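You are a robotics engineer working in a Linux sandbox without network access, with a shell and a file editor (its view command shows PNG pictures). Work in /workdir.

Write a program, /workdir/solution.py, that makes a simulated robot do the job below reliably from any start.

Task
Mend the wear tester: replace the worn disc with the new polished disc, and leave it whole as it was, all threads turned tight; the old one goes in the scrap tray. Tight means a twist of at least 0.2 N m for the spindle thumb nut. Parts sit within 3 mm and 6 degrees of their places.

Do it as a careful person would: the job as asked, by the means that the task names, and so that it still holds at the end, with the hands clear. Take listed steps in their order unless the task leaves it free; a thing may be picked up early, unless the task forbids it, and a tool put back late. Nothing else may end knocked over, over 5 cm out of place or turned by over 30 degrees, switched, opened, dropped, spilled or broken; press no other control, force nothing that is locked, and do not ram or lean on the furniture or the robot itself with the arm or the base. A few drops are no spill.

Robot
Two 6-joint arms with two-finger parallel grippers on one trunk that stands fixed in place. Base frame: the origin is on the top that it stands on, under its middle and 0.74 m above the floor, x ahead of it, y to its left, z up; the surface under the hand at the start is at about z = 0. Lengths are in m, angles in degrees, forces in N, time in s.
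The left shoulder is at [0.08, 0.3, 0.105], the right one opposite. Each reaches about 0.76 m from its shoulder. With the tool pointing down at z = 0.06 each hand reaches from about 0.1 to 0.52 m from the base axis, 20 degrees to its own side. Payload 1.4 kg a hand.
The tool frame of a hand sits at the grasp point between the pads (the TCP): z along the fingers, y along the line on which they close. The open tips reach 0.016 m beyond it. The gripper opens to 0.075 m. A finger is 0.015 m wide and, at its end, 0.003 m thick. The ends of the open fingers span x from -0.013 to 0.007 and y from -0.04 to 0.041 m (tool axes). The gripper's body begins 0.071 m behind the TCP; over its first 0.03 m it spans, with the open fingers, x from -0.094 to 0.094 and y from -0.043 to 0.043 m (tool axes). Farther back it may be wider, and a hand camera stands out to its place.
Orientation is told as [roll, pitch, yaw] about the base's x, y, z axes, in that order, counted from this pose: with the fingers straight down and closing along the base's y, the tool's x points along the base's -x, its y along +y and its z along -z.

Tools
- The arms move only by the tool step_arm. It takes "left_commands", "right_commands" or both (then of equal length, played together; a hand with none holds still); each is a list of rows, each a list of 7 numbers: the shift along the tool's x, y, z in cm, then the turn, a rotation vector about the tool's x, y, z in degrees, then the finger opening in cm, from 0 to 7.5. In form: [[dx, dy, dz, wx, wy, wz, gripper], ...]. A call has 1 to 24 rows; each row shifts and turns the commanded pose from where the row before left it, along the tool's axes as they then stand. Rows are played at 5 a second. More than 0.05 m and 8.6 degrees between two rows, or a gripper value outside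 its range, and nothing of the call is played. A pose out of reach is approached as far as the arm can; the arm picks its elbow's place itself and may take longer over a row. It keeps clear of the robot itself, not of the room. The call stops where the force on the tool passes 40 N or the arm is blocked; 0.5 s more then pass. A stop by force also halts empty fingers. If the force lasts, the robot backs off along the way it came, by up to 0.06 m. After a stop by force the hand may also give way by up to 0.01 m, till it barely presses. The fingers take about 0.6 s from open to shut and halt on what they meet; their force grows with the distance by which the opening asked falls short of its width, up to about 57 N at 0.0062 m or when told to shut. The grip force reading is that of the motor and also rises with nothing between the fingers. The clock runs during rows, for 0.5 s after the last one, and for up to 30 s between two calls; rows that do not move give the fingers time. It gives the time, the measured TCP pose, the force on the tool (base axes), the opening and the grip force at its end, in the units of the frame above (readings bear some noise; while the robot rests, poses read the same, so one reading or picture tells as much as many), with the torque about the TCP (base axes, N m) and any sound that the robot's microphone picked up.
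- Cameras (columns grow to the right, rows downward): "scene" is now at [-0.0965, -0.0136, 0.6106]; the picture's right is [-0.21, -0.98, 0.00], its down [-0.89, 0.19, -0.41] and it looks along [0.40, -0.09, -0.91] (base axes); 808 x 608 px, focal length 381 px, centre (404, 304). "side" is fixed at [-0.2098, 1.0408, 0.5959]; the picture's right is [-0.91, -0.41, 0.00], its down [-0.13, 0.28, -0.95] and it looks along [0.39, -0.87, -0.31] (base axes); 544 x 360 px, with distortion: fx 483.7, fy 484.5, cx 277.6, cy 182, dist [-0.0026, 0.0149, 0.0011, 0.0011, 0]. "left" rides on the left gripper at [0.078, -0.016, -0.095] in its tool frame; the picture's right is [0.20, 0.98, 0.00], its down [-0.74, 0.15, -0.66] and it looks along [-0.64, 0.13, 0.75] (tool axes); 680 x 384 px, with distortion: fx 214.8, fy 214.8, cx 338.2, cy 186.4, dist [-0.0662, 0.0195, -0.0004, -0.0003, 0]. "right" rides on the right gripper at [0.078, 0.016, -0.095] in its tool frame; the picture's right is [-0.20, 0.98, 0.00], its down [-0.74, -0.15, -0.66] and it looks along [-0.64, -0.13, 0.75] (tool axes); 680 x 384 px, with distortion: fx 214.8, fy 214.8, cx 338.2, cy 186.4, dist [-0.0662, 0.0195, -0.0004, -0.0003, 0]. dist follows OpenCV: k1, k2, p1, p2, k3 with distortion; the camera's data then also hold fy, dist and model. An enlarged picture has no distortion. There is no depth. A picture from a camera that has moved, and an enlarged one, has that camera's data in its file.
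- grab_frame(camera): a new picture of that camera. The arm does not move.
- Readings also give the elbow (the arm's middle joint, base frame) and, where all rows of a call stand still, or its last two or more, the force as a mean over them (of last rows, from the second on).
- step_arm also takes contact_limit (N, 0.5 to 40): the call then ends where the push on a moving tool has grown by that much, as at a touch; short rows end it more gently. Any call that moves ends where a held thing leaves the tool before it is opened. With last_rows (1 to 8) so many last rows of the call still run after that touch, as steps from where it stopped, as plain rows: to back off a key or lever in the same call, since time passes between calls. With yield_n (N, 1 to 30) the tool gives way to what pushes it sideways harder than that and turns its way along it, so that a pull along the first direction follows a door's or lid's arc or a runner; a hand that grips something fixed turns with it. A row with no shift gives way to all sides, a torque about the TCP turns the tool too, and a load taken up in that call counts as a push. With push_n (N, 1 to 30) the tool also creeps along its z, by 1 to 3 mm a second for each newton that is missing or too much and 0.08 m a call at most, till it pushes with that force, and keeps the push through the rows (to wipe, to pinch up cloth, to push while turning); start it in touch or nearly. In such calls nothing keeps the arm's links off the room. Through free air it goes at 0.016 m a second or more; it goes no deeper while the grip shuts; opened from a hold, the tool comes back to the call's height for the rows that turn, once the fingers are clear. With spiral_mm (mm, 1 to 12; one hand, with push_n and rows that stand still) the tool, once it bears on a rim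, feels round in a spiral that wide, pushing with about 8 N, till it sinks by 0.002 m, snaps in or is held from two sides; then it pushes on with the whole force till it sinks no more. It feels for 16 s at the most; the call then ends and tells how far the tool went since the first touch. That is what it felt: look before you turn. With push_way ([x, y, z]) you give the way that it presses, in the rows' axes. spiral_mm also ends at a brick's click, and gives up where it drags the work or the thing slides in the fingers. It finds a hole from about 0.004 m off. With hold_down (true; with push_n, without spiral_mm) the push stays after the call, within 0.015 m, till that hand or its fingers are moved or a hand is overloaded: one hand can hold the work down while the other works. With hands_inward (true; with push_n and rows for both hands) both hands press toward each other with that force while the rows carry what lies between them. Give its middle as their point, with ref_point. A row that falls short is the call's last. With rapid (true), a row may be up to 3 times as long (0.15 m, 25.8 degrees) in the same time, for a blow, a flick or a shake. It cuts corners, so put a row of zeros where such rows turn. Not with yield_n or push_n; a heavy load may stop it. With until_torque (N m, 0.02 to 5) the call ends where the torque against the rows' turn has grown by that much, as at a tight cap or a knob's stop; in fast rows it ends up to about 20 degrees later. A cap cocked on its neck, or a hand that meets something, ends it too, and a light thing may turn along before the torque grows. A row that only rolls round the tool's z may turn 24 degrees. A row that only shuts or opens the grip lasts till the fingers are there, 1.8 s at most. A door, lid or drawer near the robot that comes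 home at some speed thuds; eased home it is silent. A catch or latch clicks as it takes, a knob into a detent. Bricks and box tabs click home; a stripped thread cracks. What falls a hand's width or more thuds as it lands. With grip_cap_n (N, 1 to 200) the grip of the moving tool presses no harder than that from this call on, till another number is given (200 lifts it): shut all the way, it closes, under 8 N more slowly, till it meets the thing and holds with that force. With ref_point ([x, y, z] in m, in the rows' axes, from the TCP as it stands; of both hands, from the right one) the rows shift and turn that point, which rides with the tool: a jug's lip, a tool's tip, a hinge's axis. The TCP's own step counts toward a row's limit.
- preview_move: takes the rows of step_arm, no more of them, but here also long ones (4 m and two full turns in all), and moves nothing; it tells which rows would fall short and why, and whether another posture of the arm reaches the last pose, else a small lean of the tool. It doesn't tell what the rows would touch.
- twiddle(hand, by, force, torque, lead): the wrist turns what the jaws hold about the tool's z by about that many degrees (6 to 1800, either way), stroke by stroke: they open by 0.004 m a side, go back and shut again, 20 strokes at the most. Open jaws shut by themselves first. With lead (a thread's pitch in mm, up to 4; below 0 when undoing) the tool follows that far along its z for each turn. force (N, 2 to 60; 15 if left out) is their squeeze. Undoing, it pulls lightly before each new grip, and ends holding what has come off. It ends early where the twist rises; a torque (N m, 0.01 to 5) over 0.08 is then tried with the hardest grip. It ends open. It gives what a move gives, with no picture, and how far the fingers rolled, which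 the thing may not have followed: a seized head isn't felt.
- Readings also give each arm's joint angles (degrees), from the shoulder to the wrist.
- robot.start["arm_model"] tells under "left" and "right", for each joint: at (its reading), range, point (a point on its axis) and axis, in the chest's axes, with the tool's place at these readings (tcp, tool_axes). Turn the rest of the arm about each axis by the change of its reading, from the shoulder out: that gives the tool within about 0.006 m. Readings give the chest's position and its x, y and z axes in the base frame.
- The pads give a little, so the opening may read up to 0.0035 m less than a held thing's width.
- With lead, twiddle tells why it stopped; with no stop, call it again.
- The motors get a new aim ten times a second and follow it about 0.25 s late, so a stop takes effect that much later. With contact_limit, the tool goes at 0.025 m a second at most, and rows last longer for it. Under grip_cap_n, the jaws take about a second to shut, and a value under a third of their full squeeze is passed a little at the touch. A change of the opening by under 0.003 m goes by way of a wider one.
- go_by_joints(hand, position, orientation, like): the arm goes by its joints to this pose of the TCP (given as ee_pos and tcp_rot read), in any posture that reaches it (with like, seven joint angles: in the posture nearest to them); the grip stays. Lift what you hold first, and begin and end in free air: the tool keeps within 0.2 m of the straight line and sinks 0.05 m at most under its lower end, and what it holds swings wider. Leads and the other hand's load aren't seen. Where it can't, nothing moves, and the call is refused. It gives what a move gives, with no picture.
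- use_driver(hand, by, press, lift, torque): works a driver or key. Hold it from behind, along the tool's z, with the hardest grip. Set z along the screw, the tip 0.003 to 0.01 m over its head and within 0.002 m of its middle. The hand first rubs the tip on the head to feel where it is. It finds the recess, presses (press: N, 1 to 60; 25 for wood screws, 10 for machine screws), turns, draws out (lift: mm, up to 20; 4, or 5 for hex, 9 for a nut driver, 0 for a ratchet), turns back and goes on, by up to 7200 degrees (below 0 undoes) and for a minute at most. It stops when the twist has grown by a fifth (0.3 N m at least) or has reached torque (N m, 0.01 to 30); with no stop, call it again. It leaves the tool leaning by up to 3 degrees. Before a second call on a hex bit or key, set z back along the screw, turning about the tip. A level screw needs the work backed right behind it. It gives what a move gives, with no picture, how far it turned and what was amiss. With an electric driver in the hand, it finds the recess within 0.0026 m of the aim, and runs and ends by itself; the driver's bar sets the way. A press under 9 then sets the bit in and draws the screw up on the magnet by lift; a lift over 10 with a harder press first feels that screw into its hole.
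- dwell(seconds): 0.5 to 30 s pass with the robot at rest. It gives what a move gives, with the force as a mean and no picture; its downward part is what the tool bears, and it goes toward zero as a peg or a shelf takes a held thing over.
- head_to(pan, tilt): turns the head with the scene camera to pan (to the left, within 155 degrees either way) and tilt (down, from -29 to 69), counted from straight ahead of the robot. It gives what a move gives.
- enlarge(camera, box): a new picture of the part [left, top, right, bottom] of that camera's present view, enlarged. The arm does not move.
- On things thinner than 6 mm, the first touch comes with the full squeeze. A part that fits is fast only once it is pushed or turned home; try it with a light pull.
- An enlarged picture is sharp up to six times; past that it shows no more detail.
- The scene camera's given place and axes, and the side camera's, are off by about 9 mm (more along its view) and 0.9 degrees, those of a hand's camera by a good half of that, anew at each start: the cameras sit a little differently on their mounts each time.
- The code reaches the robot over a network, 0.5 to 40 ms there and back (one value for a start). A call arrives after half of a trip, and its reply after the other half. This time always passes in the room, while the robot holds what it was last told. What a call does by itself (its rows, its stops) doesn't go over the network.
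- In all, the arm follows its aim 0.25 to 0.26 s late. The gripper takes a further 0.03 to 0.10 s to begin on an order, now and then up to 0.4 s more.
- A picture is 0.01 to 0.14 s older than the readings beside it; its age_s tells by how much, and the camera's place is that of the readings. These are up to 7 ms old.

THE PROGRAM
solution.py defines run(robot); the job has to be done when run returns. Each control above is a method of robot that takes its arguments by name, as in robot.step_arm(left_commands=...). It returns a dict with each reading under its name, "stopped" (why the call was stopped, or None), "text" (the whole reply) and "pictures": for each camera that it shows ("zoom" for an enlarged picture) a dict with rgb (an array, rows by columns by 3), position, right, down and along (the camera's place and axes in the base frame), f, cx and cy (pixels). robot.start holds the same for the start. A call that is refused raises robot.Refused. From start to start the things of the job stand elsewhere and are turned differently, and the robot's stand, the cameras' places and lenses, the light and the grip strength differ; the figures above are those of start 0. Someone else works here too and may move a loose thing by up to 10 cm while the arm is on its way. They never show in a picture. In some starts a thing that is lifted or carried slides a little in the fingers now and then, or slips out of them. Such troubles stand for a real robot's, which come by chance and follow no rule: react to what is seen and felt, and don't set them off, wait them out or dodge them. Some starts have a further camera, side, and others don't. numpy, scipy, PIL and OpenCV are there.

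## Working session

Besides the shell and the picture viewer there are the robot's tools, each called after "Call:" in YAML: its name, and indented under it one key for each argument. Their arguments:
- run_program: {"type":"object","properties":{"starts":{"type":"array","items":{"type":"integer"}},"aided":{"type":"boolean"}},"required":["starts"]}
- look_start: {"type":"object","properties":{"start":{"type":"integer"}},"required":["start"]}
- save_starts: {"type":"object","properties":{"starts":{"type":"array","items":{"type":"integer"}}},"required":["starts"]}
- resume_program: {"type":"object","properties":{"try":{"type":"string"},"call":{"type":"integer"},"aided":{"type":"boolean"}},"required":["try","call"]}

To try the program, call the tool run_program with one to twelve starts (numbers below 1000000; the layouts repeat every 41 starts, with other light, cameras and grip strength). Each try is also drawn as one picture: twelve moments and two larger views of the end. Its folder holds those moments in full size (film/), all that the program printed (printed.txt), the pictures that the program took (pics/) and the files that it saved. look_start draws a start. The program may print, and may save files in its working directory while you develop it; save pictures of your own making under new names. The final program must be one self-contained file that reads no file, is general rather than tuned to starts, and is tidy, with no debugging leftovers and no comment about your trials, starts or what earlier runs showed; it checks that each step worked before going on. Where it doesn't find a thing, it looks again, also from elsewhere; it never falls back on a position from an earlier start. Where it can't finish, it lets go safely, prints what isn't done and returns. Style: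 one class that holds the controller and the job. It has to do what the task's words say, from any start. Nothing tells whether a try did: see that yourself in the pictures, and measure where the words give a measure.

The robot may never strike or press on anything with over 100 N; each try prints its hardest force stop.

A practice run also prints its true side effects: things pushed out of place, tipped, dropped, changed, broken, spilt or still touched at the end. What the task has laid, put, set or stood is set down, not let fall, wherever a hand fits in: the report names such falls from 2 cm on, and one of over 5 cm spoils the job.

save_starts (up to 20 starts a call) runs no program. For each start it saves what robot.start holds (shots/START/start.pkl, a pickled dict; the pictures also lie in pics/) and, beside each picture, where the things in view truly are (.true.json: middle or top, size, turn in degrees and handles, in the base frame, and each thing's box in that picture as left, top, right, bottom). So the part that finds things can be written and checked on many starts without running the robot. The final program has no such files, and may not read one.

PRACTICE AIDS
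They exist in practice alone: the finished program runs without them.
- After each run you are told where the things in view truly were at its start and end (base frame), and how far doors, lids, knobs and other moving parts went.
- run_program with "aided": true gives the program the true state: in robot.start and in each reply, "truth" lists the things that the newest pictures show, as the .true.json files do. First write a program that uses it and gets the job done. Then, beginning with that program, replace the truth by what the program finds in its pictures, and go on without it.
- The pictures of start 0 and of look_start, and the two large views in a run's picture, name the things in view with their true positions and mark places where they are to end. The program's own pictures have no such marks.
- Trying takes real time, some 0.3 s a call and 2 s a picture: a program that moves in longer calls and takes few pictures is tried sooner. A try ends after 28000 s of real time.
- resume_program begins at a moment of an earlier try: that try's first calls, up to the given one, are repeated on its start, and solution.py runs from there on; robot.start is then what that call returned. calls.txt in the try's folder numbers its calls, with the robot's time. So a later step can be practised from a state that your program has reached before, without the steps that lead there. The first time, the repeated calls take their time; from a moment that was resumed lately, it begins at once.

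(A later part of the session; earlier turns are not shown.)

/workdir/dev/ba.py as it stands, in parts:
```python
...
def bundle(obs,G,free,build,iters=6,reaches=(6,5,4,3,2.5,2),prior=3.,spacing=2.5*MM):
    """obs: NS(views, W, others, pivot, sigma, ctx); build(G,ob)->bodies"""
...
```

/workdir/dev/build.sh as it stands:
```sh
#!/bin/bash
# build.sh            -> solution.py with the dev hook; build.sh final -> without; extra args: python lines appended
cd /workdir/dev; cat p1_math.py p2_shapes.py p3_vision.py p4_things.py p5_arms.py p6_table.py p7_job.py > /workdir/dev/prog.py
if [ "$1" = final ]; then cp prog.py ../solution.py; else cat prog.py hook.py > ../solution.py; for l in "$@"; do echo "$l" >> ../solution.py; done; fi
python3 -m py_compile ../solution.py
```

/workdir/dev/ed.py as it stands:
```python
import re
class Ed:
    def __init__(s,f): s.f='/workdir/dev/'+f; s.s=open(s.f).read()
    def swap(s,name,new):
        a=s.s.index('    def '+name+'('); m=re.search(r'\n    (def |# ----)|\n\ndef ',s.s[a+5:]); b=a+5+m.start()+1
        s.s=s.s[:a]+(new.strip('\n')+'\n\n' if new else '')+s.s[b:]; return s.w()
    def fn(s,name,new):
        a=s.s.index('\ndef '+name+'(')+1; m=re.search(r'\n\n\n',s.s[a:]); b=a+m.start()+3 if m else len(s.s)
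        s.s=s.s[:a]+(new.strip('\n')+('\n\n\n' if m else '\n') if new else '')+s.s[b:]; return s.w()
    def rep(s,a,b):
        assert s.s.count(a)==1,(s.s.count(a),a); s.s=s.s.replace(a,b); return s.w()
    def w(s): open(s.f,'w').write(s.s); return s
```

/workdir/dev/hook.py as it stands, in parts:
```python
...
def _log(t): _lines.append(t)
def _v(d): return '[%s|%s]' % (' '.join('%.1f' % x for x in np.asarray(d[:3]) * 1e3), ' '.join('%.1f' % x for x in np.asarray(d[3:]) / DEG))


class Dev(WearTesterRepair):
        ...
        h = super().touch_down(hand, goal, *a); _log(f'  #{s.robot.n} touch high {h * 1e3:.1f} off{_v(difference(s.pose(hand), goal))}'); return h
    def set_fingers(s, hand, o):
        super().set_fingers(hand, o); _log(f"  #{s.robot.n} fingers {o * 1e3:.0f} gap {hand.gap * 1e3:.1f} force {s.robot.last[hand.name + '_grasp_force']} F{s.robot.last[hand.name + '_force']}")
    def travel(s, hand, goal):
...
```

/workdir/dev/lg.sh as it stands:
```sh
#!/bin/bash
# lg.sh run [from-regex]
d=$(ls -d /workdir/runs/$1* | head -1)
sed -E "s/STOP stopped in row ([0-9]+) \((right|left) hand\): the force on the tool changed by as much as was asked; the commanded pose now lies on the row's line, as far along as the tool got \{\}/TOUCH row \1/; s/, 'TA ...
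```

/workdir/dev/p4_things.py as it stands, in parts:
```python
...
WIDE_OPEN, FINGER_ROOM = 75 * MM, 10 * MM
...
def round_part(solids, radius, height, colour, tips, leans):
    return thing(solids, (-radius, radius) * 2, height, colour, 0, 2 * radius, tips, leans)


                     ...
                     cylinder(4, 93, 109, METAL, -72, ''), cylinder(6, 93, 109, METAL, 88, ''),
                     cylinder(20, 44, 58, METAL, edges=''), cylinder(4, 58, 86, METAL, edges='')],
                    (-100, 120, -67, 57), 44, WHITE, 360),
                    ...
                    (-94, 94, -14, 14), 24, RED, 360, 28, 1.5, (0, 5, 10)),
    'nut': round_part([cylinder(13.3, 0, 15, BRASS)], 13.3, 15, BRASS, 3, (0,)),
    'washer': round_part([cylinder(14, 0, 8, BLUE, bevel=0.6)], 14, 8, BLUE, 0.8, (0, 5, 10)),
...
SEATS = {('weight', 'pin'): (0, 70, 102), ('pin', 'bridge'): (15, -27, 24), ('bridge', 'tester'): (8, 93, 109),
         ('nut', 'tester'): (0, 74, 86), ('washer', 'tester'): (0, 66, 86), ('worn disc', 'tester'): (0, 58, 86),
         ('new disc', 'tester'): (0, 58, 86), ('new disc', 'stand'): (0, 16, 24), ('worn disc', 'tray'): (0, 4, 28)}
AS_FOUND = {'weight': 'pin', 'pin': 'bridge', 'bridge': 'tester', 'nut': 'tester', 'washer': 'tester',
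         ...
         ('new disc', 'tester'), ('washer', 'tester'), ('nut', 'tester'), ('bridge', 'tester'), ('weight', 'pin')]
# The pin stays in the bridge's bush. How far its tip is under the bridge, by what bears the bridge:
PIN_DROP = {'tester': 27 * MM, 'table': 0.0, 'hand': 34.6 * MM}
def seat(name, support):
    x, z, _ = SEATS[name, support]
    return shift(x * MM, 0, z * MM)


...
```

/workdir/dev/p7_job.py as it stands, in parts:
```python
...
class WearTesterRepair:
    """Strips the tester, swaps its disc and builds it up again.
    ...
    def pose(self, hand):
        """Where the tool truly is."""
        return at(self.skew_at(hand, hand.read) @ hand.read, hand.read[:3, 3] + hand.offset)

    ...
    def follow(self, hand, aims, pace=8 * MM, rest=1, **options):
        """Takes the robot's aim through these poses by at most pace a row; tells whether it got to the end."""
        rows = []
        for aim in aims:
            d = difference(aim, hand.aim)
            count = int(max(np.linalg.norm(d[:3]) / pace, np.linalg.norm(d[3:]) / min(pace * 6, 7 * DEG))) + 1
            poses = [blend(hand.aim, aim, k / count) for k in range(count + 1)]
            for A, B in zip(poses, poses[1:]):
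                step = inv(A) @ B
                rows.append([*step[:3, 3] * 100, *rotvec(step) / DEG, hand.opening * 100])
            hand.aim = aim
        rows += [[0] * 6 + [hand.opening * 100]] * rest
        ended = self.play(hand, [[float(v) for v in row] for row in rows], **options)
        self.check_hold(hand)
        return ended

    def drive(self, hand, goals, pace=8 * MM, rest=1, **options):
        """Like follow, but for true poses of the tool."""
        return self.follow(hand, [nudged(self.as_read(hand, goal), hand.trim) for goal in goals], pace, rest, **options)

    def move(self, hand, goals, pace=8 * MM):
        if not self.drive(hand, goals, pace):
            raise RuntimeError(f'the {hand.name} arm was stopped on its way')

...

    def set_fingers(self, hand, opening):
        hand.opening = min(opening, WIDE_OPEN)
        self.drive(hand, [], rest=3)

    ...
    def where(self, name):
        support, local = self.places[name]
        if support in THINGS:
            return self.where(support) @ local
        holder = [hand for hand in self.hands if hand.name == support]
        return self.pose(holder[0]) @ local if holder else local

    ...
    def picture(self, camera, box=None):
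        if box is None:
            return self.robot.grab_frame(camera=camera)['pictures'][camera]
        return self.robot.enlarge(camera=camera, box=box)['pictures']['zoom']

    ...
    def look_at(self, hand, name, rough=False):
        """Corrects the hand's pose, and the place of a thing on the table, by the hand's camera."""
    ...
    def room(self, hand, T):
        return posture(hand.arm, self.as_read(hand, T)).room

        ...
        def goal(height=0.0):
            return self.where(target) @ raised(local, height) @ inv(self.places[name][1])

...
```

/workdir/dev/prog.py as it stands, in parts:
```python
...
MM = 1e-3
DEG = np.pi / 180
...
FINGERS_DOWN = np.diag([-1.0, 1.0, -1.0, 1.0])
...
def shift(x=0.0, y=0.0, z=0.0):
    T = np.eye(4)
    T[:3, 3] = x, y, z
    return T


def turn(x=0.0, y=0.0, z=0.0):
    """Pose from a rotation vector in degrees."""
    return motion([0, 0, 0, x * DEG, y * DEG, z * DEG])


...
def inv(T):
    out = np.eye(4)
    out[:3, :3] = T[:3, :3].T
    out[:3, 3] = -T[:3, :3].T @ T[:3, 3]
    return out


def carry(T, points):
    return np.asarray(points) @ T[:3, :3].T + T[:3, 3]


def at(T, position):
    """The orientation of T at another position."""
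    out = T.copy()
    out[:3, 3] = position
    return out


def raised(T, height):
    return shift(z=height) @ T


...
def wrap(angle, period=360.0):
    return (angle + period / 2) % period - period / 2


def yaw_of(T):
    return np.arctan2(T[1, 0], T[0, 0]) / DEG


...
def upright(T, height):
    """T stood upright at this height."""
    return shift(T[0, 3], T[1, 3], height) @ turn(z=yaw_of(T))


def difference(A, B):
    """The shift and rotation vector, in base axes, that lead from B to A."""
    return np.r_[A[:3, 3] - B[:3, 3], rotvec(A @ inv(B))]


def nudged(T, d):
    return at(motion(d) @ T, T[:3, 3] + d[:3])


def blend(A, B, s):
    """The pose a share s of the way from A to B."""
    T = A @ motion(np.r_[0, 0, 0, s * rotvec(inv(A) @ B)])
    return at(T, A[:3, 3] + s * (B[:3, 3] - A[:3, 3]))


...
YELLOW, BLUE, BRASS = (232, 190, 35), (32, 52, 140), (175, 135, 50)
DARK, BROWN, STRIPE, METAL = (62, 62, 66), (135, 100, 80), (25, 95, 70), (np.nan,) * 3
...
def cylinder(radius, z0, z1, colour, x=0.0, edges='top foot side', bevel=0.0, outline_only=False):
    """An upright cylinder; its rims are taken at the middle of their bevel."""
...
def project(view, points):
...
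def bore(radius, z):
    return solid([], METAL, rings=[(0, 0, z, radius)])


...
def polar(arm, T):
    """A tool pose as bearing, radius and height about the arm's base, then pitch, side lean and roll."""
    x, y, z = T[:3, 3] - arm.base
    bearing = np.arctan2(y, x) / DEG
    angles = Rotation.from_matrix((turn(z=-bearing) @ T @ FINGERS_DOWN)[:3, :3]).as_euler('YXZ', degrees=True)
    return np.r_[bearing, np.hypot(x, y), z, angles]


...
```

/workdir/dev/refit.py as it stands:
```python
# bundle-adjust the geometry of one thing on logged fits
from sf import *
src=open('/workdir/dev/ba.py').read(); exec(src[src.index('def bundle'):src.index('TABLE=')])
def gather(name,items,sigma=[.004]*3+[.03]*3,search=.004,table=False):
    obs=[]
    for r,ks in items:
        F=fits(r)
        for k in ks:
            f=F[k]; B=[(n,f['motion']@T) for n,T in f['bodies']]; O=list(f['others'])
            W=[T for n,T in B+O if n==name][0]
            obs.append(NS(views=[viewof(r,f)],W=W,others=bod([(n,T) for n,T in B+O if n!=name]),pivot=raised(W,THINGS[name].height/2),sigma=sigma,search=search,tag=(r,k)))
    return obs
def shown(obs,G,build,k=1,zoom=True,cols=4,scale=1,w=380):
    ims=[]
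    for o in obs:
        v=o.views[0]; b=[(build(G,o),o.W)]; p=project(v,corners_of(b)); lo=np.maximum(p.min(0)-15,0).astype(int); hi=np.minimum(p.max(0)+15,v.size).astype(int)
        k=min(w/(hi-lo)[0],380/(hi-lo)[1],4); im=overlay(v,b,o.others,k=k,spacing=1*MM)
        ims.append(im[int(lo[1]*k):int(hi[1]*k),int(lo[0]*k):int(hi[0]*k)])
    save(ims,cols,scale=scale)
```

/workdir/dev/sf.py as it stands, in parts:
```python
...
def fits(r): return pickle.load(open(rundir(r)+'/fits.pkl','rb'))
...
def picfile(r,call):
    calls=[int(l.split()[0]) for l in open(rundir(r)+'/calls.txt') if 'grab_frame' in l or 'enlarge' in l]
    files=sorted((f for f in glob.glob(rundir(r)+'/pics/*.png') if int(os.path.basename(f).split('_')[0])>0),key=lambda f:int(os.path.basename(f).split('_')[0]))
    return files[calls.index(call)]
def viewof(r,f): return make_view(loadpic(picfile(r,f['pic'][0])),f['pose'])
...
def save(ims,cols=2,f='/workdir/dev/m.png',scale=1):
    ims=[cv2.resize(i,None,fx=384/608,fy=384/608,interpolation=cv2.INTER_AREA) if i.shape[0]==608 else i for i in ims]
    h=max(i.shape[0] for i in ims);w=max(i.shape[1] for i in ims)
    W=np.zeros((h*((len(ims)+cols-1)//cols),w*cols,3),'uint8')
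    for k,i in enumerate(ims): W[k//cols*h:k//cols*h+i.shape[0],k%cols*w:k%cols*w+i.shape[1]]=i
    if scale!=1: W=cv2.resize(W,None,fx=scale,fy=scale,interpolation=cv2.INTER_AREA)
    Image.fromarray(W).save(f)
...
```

View /workdir/dev/m.png

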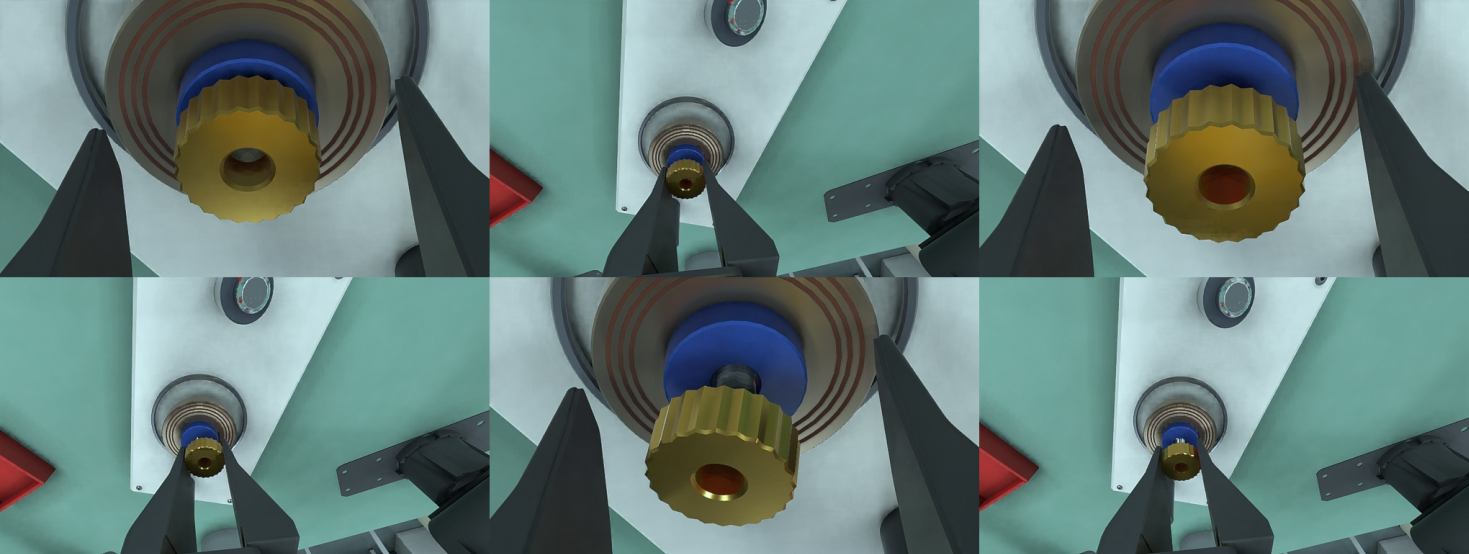

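```bash
cd /workdir/dev; sed -i 's/    return files\[calls.index(call)\]/    return files[calls[len(calls)-len(files):].index(call)]/' sf.py; cat t9.py; sed -n '/^def bundle/,/^TABLE=/p' ba.py; grep -h "look_at_part" ../runs/013_start9/log.txt | cut -c1-120; python3 - <<'EOF'
import json,glob
f=sorted(glob.glob('/workdir/shots/9/pics/*scene*.true.json'))[0]
d=json.load(open(f))
for t in (d if isinstance(d,list) else d.get('things',d)): print({k:v for k,v in t.items() if k not in('box',)})
EOF
```

```text
from refit import *
os.system('rm -f m.png')
def build(G,o):
    g=NS(**G); return [cone(g.r,g.s,g.t,0,METAL),cylinder(g.r,g.s,57,METAL,edges=''),hexagon(21,g.h0,g.h1,DARK),cylinder(g.u,70,g.c,METAL,edges='side'),cone(g.u,g.c,g.v,102,METAL)]
obs=gather('pin',[('008',[21,22,23,25])])
G=dict(r=4,s=5,t=.8,h0=57.5,h1=69.7,u=3.5,c=100.5,v=2.6)
G=bundle(obs,G,['s','h0','h1','u','c','v'],build,6,spacing=.8*MM,prior=1.); print([round(float(o.share),2) for o in obs])
F=fits('008')
for o in obs[2:]: 
    T=[T for n,T in F[o.tag[1]]['others'] if not isinstance(n,str)][0]; X=inv(T)@o.W; print(np.round(X[:3,3]*1e3,1),np.round(X[:3,2],3),np.round(o.W[:3,2],3))
shown(obs,G,build,w=300,scale=1.3)
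def bundle(obs,G,free,build,iters=6,reaches=(6,5,4,3,2.5,2),prior=3.,spacing=2.5*MM):
    """obs: NS(views, W, others, pivot, sigma, ctx); build(G,ob)->bodies"""
    G=dict(G); G0=dict(G); n=len(free)
    for it in range(iters):
        H=np.eye(n)/prior**2; g=np.array([(G0[k]-G[k])/prior**2 for k in free]); tot=[0,0]; cache={}
        def B(key,Gv,ob):
            ck=(key,getattr(ob,'ctx',None))
            if ck not in cache: cache[ck]=build(Gv,ob)
            return [(cache[ck],ob.W)]
        for ob in obs:
            b=B(None,G,ob)
            r=fit_shapes(ob.views,b,ob.others,ob.pivot,ob.sigma,ob.search if it<2 else 0.0)
            ob.W=r.motion@ob.W; ob.share=r.share; b=B(None,G,ob)
            if r.share<0.3: continue
            rows=[];offs=[];ws=[]
            for v in ob.views:
                e=visible_edges(v,b,ob.others,spacing)
                if len(e.points)<10: continue
                sc=max(v.f[0]/np.median(np.linalg.norm(e.points-v.pose[:3,3],axis=1))*.55*MM,1)
                reach=reaches[min(it,len(reaches)-1)]*sc
                o,s=match_edges(v,e,reach)
                J=np.einsum('ni,nij->nj',e.normal,pixel_jacobian(v,e.points,ob.pivot)); JG=np.zeros((len(o),n)); N=len(contours(b,v.pose[:3,3],spacing)[0])
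                for j,k in enumerate(free):
                    P=contours(B(k,{**G,k:G[k]+1e-3},ob),v.pose[:3,3],spacing)[0]
                    if len(P)==N: JG[:,j]=np.sum(e.normal*(project(v,P[e.index])-e.pixels),1)/1e-3
                rows.append(np.c_[J,JG]);offs.append(o);ws.append(s/(1+(o/(0.35*reach))**2))
                tot[0]+=((s>0)&(abs(o)<1)).sum();tot[1]+=len(o)
            if not rows: continue
            A=np.vstack(rows);o=np.concatenate(offs);w=np.concatenate(ws)
            M=A.T@(w[:,None]*A);v_=A.T@(w*o);M[:6,:6]+=np.diag(1/np.square(ob.sigma));K=M[6:,:6]@np.linalg.inv(M[:6,:6])
            H+=M[6:,6:]-K@M[:6,6:];g+=v_[6:]-K@v_[:6]
        d=np.linalg.solve(H,g)
        for k,x in zip(free,d): G[k]+=x
        print(it,'inl %.3f'%(tot[0]/tot[1]),'step %.2f'%abs(d).max(),flush=True)
    print({k:round(float(G[k]),2) for k in free}); print('sd',dict(zip(free,np.round(np.sqrt(np.diag(np.linalg.inv(H))),2).tolist())))
    return G
TABLE=[block(-2000,2000,-2000,2000,-20,0,GREEN,edges=False)]
  #67 fit9 look_at_part ['nut'] d[0.2 0.3 -0.9|2.5 -0.1 -0.3] share 0.52 n 58 merit 0.21
  #82 fit12 look_at_part ['nut'] d[0.5 0.0 -0.0|2.3 0.2 -0.4] share 0.64 n 70 merit 0.27
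  #97 fit15 look_at_part ['nut'] d[0.6 0.0 0.9|2.6 0.2 0.4] share 0.55 n 70 merit 0.23
  #112 fit18 look_at_part ['nut'] d[0.9 -0.2 0.5|2.3 0.1 -0.6] share 0.50 n 64 merit 0.23
  #128 fit21 look_at_part ['nut'] d[0.8 -0.3 0.7|2.0 0.5 -0.2] share 0.52 n 66 merit 0.22
  #144 fit24 look_at_part ['nut'] d[1.3 -0.4 0.5|2.4 -0.2 -0.2] share 0.46 n 59 merit 0.23
  #160 fit27 look_at_part ['nut'] d[1.4 -0.7 0.5|1.6 0.7 0.4] share 0.49 n 62 merit 0.22
  #176 fit30 look_at_part ['nut'] d[1.1 -0.8 1.1|1.3 1.0 -0.2] share 0.51 n 65 merit 0.22
  #192 fit33 look_at_part ['nut'] d[1.3 -0.5 0.7|1.8 0.8 0.2] share 0.45 n 57 merit 0.22
  #208 fit36 look_at_part ['nut'] d[1.4 -1.0 1.2|0.9 1.4 -0.1] share 0.48 n 62 merit 0.24
  #224 fit39 look_at_part ['nut'] d[1.0 -2.7 2.8|2.5 -2.6 -1.2] share 0.40 n 51 merit 0.22
{'name': 'wear tester base', 'centre': [0.264, -0.103, 0.055], 'size': [0.22, 0.124, 0.109], 'yaw': -43.0, 'tilt': 0, 'foot_top_z': [0.0, 0.109]}
{'name': 'polished disc', 'centre': [0.338, -0.317, 0.02], 'size': [0.058, 0.058, 0.008], 'yaw': -95.0, 'tilt': 0, 'foot_top_z': [0.016, 0.024]}
{'name': 'clamp washer', 'centre': [0.26, -0.093, 0.07], 'size': [0.028, 0.028, 0.008], 'yaw': -43.0, 'tilt': 0, 'foot_top_z': [0.066, 0.074]}
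{'name': 'pin bridge', 'centre': [0.266, -0.098, 0.105], 'size': [0.188, 0.028, 0.024], 'yaw': -43.0, 'tilt': 0, 'foot_top_z': [0.093, 0.117]}
{'name': 'wear pin', 'centre': [0.277, -0.109, 0.117], 'size': [0.024, 0.021, 0.102], 'yaw': -43.0, 'tilt': 0, 'foot_top_z': [0.066, 0.168]}
{'name': 'pin weight', 'centre': [0.277, -0.109, 0.148], 'size': [0.048, 0.048, 0.024], 'yaw': -43.0, 'tilt': 0, 'foot_top_z': [0.136, 0.16]}
{'name': 'spindle thumb nut', 'centre': [0.26, -0.093, 0.081], 'size': [0.027, 0.027, 0.015], 'yaw': -43.0, 'tilt': 0, 'foot_top_z': [0.074, 0.089]}
{'name': 'worn disc', 'centre': [0.26, -0.093, 0.062], 'size': [0.058, 0.058, 0.008], 'yaw': -43.0, 'tilt': 0, 'foot_top_z': [0.058, 0.066]}
{'name': 'scrap tray floor', 'top': [0.336, 0.168, 0.004], 'size': [0.108, 0.108], 'yaw': -88.0}
{'name': 'disc stand', 'centre': [0.338, -0.317, 0.012], 'size': [0.084, 0.084, 0.024], 'yaw': -95.0, 'tilt': 0, 'foot_top_z': [0.0, 0.024]}
{'name': 'scrap tray', 'centre': [0.336, 0.168, 0.014], 'size': [0.12, 0.12, 0.028], 'yaw': -88.0, 'tilt': 0, 'foot_top_z': [0.0, 0.028]}
{'name': 'leaflet', 'centre': [0.525, -0.438, 0.133], 'size': [0.42, 0.193, 0.265], 'yaw': -85.0, 'tilt': 0, 'foot_top_z': [0.0, 0.265]}
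```

```bash
cd /workdir/dev; cat > t10.py <<'EOF'
from refit import *
os.system('rm -f m.png')
F=fits('013'); ims=[]
for k,z in ((9,74),(36,81.2)):
    f=F[k]; v=viewof('013',f); Tt=[T for n,T in f['others'] if n=='tester'][0]
    im=cv2.resize(v.rgb.astype('uint8'),None,fx=1.8,fy=1.8,interpolation=cv2.INTER_CUBIC)
    a=np.arange(0,360,6)*DEG
    for r,h,c in ((13.3,z,(255,0,0)),(13.3,z+15,(255,0,0)),(5.2,z+15,(255,0,0)),(14,74,(0,255,255)),(14,66,(0,255,255)),(29,66,(0,255,0))):
        for p in project(v,carry(Tt,np.c_[r*np.cos(a),r*np.sin(a),h+0*a]*MM)): cv2.circle(im,tuple(map(int,((p+.5)*1.8-.5).round())),1,c,-1)
    ims.append(im[:,230:990])
save(ims,2)
EOF
python3 t10.py
```

```text
(no output)
```

View /workdir/dev/m.png

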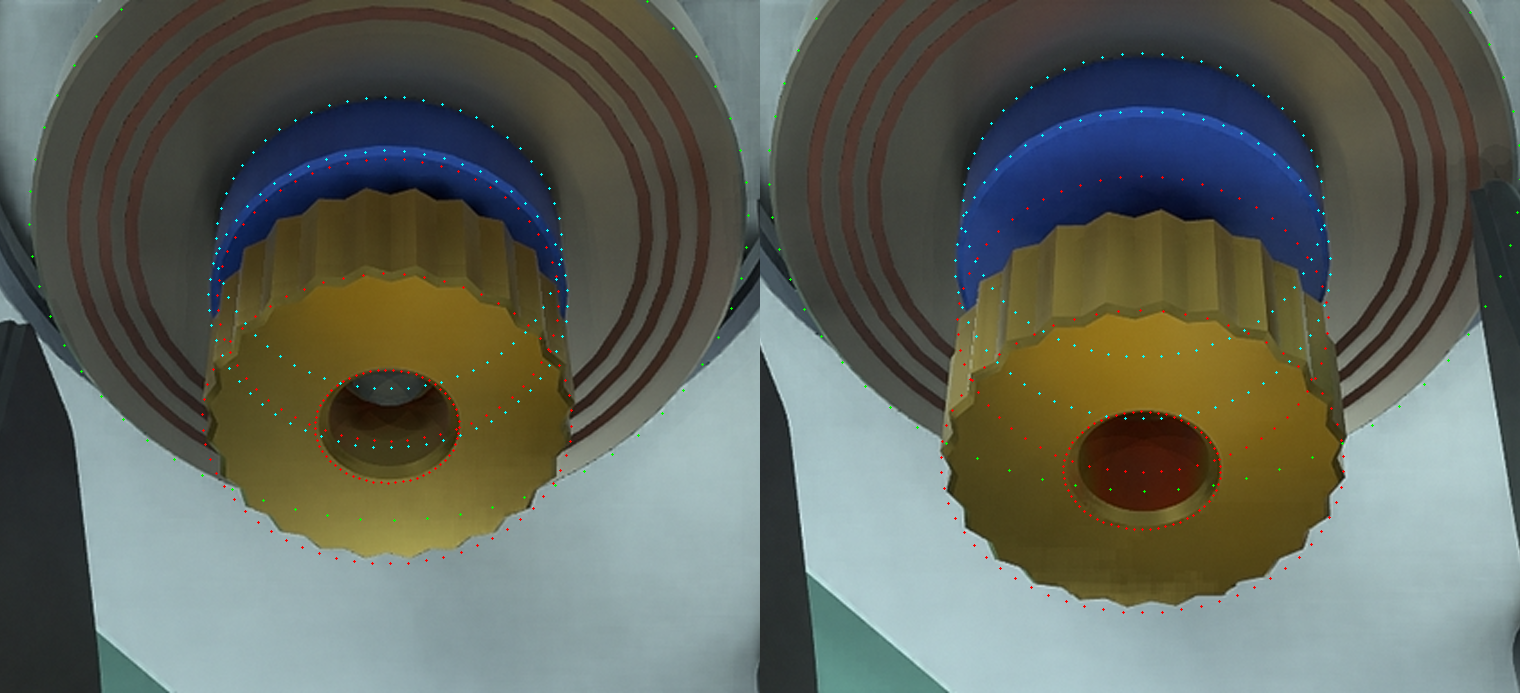

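```bash
cd /workdir/dev; cat > t11.py <<'EOF'
from refit import *
os.system('rm -f m.png')
F=fits('013')
ks=[9,12,15,18,21,24,27,30,33,36]
obs=gather('nut',[('013',ks)],sigma=[.0003]*3+[.002]*3,search=0.0)
for i,o in enumerate(obs):
    Tt=[T for n,T in F[o.tag[1]]['others'] if n=='tester'][0]; o.W=Tt@shift(z=(74+i*230/360*1.25)*MM); o.pivot=raised(o.W,.008)
W0=[o.W for o in obs]
def build(G,o):
    g=NS(**G); return [cylinder(9,0,4,BRASS,edges=''),cylinder(g.r,g.z0,g.z1,BRASS),bore(g.b,15)]
G=dict(r=12.9,z0=4,z1=14.8,b=5)
G=bundle(obs,G,['r','z0','z1','b'],build,4,spacing=.8*MM,prior=1.); print([round(float(o.share),2) for o in obs])
print(np.round([difference(o.W,w)[:3]*1e3 for o,w in zip(obs,W0)],1).T)
obs=gather('washer',[('013',ks[3:])],sigma=[.0003]*3+[.002]*3,search=0.0)
def build(G,o):
    g=NS(**G); return [cylinder(g.r,g.z0,g.z1,BLUE,bevel=.6)]
G=bundle(obs,dict(r=14,z0=0,z1=8),['r','z0','z1'],build,3,spacing=.8*MM,prior=1.); print([round(float(o.share),2) for o in obs])
obs=gather('worn disc',[('013',ks)],sigma=[.0003]*3+[.002]*3,search=0.0)
def build(G,o):
    g=NS(**G); return [cylinder(g.r,g.z0,g.z1,BROWN,bevel=.8,outline_only=True)]
G=bundle(obs,dict(r=29,z0=0,z1=8),['r','z0','z1'],build,3,spacing=.8*MM,prior=1.); print([round(float(o.share),2) for o in obs])
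EOF
python3 t11.py | grep -v "^[0-9] inl"
```

```text
{'r': 12.93, 'z0': 4.62, 'z1': 15.35, 'b': 5.0}
sd {'r': 0.02, 'z0': 0.15, 'z1': 0.14, 'b': 1.0}
[0.65, 0.64, 0.62, 0.58, 0.71, 0.59, 0.64, 0.65, 0.56, 0.64]
[[-0.1 -0.1  0.1  0.2 -0.1 -0.1  0.  -0.  -0.1  0. ]
 [ 0.4  0.5  0.4  0.4  0.4  0.3  0.3  0.3  0.3  0.3]
 [-0.3 -0.5 -0.6 -0.5 -0.5 -0.5 -0.4 -0.5 -0.6 -0.4]]
{'r': 14.11, 'z0': 0.02, 'z1': 7.73}
sd {'r': 0.02, 'z0': 0.2, 'z1': 0.19}
[0.76, 0.74, 0.81, 0.79, 0.81, 0.81, 0.81]
{'r': 29.0, 'z0': 8.82, 'z1': 9.62}
sd {'r': 1.0, 'z0': 0.1, 'z1': 0.1}
[0.73, 0.82, 0.83, 0.85, 0.8, 0.83, 0.79, 0.83, 0.77, 0.82]
```

```bash
cd /workdir/dev; cat > /tmp/e.py <<'EOF'
import sys; sys.path.insert(0,'/workdir/dev')
from ed import Ed
e=Ed('p4_things.py')
e.rep("""round_part([cylinder(13.3, 0, 15, BRASS)], 13.3, 15, BRASS, 3, (0,)),""","""round_part([cylinder(9, 0, 4.3, BRASS, edges=''), cylinder(12.9, 4.3, 15, BRASS), bore(5, 15)],
                      13.3, 15, BRASS, 3, (0,)),""")
e.rep("cylinder(4, 58, 86, METAL, edges='')","cylinder(4, 58, 82, METAL, edges='')")
e.rep("""(0, 74, 86), ('washer', 'tester'): (0, 66, 86), ('worn disc', 'tester'): (0, 58, 86),
         ('new disc', 'tester'): (0, 58, 86)""","""(0, 74, 83), ('washer', 'tester'): (0, 66, 83), ('worn disc', 'tester'): (0, 58, 83),
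         ('new disc', 'tester'): (0, 58, 83)""")
e.rep("# The pin stays","PITCH, THREAD = 1.25 * MM, 8 * MM\n# The pin stays")
e=Ed('p7_job.py')
e.rep("np.linalg.norm(d[3:]) / min(pace * 6, 7 * DEG))) + 1","np.linalg.norm(d[3:]) / swing)) + 1")
e.rep("""whether it got to the end.\"\"\"
        rows = []
""","""whether it got to the end.\"\"\"
        rows, swing = [], min(pace * 6, (16 if options.get('rapid') else 8) * DEG)
""")
e.rep("""    def move(self, hand, goals, pace=8 * MM):
        if not self.drive(hand, goals, pace):""","""    def move(self, hand, goals, pace=8 * MM, **options):
        if not self.drive(hand, goals, pace, **options):""")
e.rep("""    def set_fingers(self, hand, opening):
        hand.opening = min(opening, WIDE_OPEN)
        self.drive(hand, [], rest=3)""","""    def set_fingers(self, hand, opening, **options):
        hand.opening = min(opening, WIDE_OPEN)
        self.follow(hand, [], rest=3, **options)""")
e.swap('screw','')
e.swap('unscrew','''
    def rehearse(self, hand, T, way):
        """Rolls the tool about the spindle at the height of T, as far as the wrist goes, upward turn (way 1)
        or downward (-1). Gives the stroke's first pose, its angle and the aims that keep the tool on its course."""
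        def rolled(spin):
            axis = self.where('tester')
            return axis @ turn(z=spin - polar(hand.arm, T)[5]) @ inv(axis) @ T

        free = [spin for spin in range(-120, 121, 5) if self.room(hand, rolled(spin)) > 6]
        if not free:
            raise RuntimeError('the nut is out of reach')
        spins, aims = np.linspace(min(free), max(free), 5)[::way], []
        for spin in spins:
            hand.trim = difference(hand.aim, hand.read)
            self.move(hand, [rolled(0)] * (not aims) + [rolled(spin)], 0.05, rapid=True)
            self.look_at(hand, 'tester')
            aims.append(nudged(hand.aim, difference(rolled(spin), self.pose(hand))))
        return NS(first=rolled(spins[0]), angle=spins[-1] - spins[0], aims=aims)

    def roll_back(self, hand, stroke, goal):
        """Returns to the stroke's beginning and moves the whole stroke so that it begins at the goal."""
        self.follow(hand, stroke.aims[::-1], 0.05, rapid=True)
        if not self.look_at(hand, 'tester'):
            raise RuntimeError('the tester is not where it was')
        miss = difference(goal, self.pose(hand))
        stroke.aims = [nudged(aim, miss) for aim in stroke.aims]
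        self.follow(hand, stroke.aims[:1], rest=0)

    def take_nut(self, hand, stroke, force):
        """Opens the fingers, rolls back and grips the nut anew."""
        self.set_fingers(hand, 56 * MM)
        place = self.where('nut')
        self.roll_back(hand, stroke, upright(stroke.first @ FINGERS_DOWN, place[2, 3] + 19 * MM) @ FINGERS_DOWN)
        self.set_fingers(hand, 0.0, grip_cap_n=force)

    def advance_nut(self, angle):
        rise = self.places['nut'][1][2, 3] - seat('nut', 'tester')[2, 3] + PITCH * angle / 360
        self.places['nut'] = ('tester', raised(seat('nut', 'tester'), np.clip(rise, 0, THREAD)))

    def nut_is_free(self, hand):
        """Tries the nut with a light pull; if it comes, it is left raised."""
        aim, before = hand.aim, hand.read[2, 3]
        self.follow(hand, [raised(aim, 12 * MM)], 4 * MM)
        if hand.read[2, 3] - before > 3 * MM:
            return True
        self.follow(hand, [aim], rest=0)
        return False

    def unscrew(self, hand):
        self.set_fingers(hand, 56 * MM)
        stroke = self.rehearse(hand, self.pose(hand), 1)
        for _ in range(int(1.6 * THREAD / PITCH * 360 / stroke.angle)):
            self.take_nut(hand, stroke, 200)
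            self.follow(hand, stroke.aims[1:], 0.05, rapid=True)
            self.advance_nut(stroke.angle)
            if self.nut_is_free(hand):
                return
        raise RuntimeError('the nut does not come off')
''')
e.w()
EOF
python3 /tmp/e.py
cat > x_nut.py <<'EOF'

def _tr(s):
    t = s.robot.truth; n, b = t['spindle thumb nut'], t['wear tester base']
    return f"nut {n['centre']} {n['yaw']} tilt {n['tilt']} base {b['centre']} {b['yaw']} {b['tilt']}"
def _ft(s, h): return f"F{s.robot.last[h.name + '_force']} M{s.robot.last[h.name + '_ft_torque']}"
def _free(s, hand):
    z = hand.read[2, 3]; f0 = _ft(s, hand); lag = difference(hand.aim, hand.read); fo = s.follow; got = []
    def spy(*a, **k): r = fo(*a, **k); got.append((hand.read[2, 3] - z, _ft(s, hand))); return r
    s.follow = spy; r = WearTesterRepair.nut_is_free(s, hand); del s.follow
    _log(f'PULL #{s.robot.n} lag{_v(lag)} {f0} -> rise {got[0][0] * 1e3:.1f} {got[0][1]} {r} t={s.robot.t}'); return r
Dev.nut_is_free = _free
def _back(s, hand, stroke, goal):
    a = stroke.aims[0]; WearTesterRepair.roll_back(s, hand, stroke, goal); _log(f'BACK #{s.robot.n} miss{_v(difference(stroke.aims[0], a))} left{_v(difference(goal, s.pose(hand)))} {_tr(s)}')
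Dev.roll_back = _back
def _set_down(self, hand):
    _log(f'held {_v(difference(self.places["nut"][1] @ FINGERS_DOWN, np.eye(4)))} {_tr(self)}')
    grip = inv(self.places['nut'][1])
    top = self.where('tester') @ raised(seat('nut', 'tester'), THREAD + 8 * MM)
    T = at(upright(self.where('nut'), 0), top[:3, 3]) @ grip
    stroke = self.rehearse(hand, T, -1)
    for attempt in range(3):
        self.roll_back(hand, stroke, raised(stroke.first, -5 * MM))
        stroke.aims = [raised(a, -9 * MM) for a in stroke.aims]
        self.follow(hand, stroke.aims[:1], 3 * MM); self.look_at(hand, 'tester'); _log(f'ON nut at {_v(difference(self.where("nut"), top))} {_ft(self, hand)} {_tr(self)}')
        self.follow(hand, stroke.aims[1:], 0.03); self.look_at(hand, 'tester'); _log(f'TURNED nut at {_v(difference(self.where("nut"), top))} {_ft(self, hand)} {_tr(self)}')
        stroke.aims = [raised(a, 6 * MM) for a in stroke.aims]; self.follow(hand, stroke.aims[-1:], rest=0)
        if not self.nut_is_free(hand): break
        stroke.aims = [raised(a, 12 * MM) for a in stroke.aims]
    else: raise SystemExit
    hand.holds = None; self.places['nut'] = ('tester', raised(seat('nut', 'tester'), THREAD)); self.advance_nut(stroke.angle)
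    for k in range(12):
        self.take_nut(hand, stroke, 15)
        y0 = yaw_of(hand.read)
        ended = self.follow(hand, stroke.aims[1:], 0.05, rapid=True, until_torque=0.12)
        _log(f'RUN {k} ended {ended} turned {wrap(yaw_of(hand.read) - y0 + 150) - 150:.0f} grip {self.robot.last["right_grasp_force"]} {_ft(self, hand)}')
        self.advance_nut(stroke.angle)
        if not ended: break
    self.take_nut(hand, stroke, 200)
    for k in range(14):
        self.follow(hand, [blend(stroke.aims[0], stroke.aims[1], (k + 1) * 2 / 57)], 0.005, rest=2)
        self.picture('right', [250, 110, 430, 212])
        _log(f'TIGHT {k} lag{_v(difference(hand.aim, hand.read))} read {yaw_of(hand.read):.1f} {_ft(self, hand)} {_tr(self)}')
    raise SystemExit
Dev.set_down = _set_down
EOF
./build.sh "$(cat x_nut.py)" "RESUME='/workdir/runs/011_start9/state_42.pkl'"
```

```text
(no output)
```

Call:
resume_program:
  try: "runs/011_start9"
  call: 42
  aided: true

```text
start 9: the program ran to its end; ended at 100 s after 22 calls; force stops 0; side effects: none; picture: runs/014_start9/film.png
truly, at the start (base frame, m): wear tester base middle [0.264, -0.103, 0.055], turned -43.0 degrees; polished disc middle [0.338, -0.317, 0.02], turned -95.0 degrees; clamp washer middle [0.26, -0.093, 0.07], turned -43.0 degrees; pin bridge middle [0.266, -0.098, 0.105], turned -43.0 degrees; wear pin middle [0.277, -0.109, 0.117], turned -43.0 degrees; pin weight middle [0.277, -0.109, 0.148], turned -43.0 degrees; spindle thumb nut middle [0.26, -0.093, 0.081], turned -43.0 degrees; worn disc middle [0.26, -0.093, 0.062], turned -43.0 degrees; scrap tray floor top [0.336, 0.168, 0.004], turned -88.0 degrees; disc stand middle [0.338, -0.317, 0.012], turned -95.0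 degrees; scrap tray middle [0.336, 0.168, 0.014], turned -88.0 degrees; leaflet middle [0.525, -0.438, 0.133], turned -85.0 degrees
truly, at the end (base frame, m): wear tester base middle [0.264, -0.103, 0.055], turned -43.0 degrees; polished disc middle [0.338, -0.317, 0.02], turned -95.0 degrees; clamp washer middle [0.26, -0.093, 0.07], turned -43.0 degrees; pin bridge middle [0.025, -0.588, 0.012], turned -95.0 degrees; wear pin middle [0.026, -0.602, 0.051], turned -94.0 degrees; pin weight middle [0.328, -0.477, 0.012], turned -119.0 degrees; spindle thumb nut middle [0.26, -0.093, 0.081], turned -43.0 degrees; worn disc middle [0.26, -0.093, 0.062], turned -43.0 degrees; scrap tray floor top [0.336, 0.168, 0.004], turned -88.0 degrees; scrap tray middle [0.336, 0.168, 0.014], turned -88.0 degrees; disc stand middle [0.338, -0.317, 0.012], turned -95.0 degrees; leaflet middle [0.525, -0.438, 0.133], turned -85.0 degrees
TypeError: Dev.set_fingers() got an unexpected keyword argument 'grip_cap_n'
calls 64 t 100.0 cpu 3
```

```bash
cd /workdir/dev; W=250 ./lg.sh 014 | grep -v "fit.*look_at \|fingers\|descend" | sed 's/ base \[0.264, -0.103, 0.055\] -43.0 0//'
```

```text
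== nut -> table #42 t=0
  plan merit 8.3 right [ 46 301  93   0   0   0]
  #44 travel right [ 46 301 130   0   0   0] cpu 0.5
BACK #64 miss[0.1 0.6 3.7|-0.2 -0.1 -0.1] left[1.0 0.7 2.3|-0.2 -0.3 0.0] nut [0.26, -0.093, 0.081] -43.0 tilt 0
Traceback (most recent call last):
```

```bash
cd /workdir/dev; sed -i 's/def set_fingers(s, hand, o):/def set_fingers(s, hand, o, **k):/; s/super().set_fingers(hand, o);/super().set_fingers(hand, o, **k);/' hook.py; ./build.sh "$(cat x_nut.py)" "RESUME='/workdir/runs/011_start9/state_42.pkl'"
```

```text
(no output)
```

Call:
resume_program:
  try: "runs/011_start9"
  call: 42
  aided: true

```text
start 9: the program ran to its end; ended at 431 s after 213 calls; force stops 0; side effects: wear boss is still touched; wear nut is still touched; picture: runs/015_start9/film.png
truly, at the start (base frame, m): wear tester base middle [0.264, -0.103, 0.055], turned -43.0 degrees; polished disc middle [0.338, -0.317, 0.02], turned -95.0 degrees; clamp washer middle [0.26, -0.093, 0.07], turned -43.0 degrees; pin bridge middle [0.266, -0.098, 0.105], turned -43.0 degrees; wear pin middle [0.277, -0.109, 0.117], turned -43.0 degrees; pin weight middle [0.277, -0.109, 0.148], turned -43.0 degrees; spindle thumb nut middle [0.26, -0.093, 0.081], turned -43.0 degrees; worn disc middle [0.26, -0.093, 0.062], turned -43.0 degrees; scrap tray floor top [0.336, 0.168, 0.004], turned -88.0 degrees; disc stand middle [0.338, -0.317, 0.012], turned -95.0 degrees; scrap tray middle [0.336, 0.168, 0.014], turned -88.0 degrees; leaflet middle [0.525, -0.438, 0.133], turned -85.0 degrees
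truly, at the end (base frame, m): wear tester base middle [0.264, -0.103, 0.055], turned -43.0 degrees; polished disc middle [0.338, -0.317, 0.02], turned -95.0 degrees; clamp washer middle [0.26, -0.093, 0.07], turned -44.0 degrees; pin bridge middle [0.025, -0.588, 0.012], turned -95.0 degrees; wear pin middle [0.026, -0.602, 0.051], turned -94.0 degrees; pin weight middle [0.328, -0.477, 0.012], turned -119.0 degrees; spindle thumb nut middle [0.26, -0.093, 0.081], turned -40.0 degrees; worn disc middle [0.26, -0.093, 0.062], turned -44.0 degrees; scrap tray floor top [0.336, 0.168, 0.004], turned -88.0 degrees; scrap tray middle [0.336, 0.168, 0.014], turned -88.0 degrees; disc stand middle [0.338, -0.317, 0.012], turned -95.0 degrees; leaflet middle [0.525, -0.438, 0.133], turned -85.0 degrees
calls 255 t 430.6 cpu 12
```

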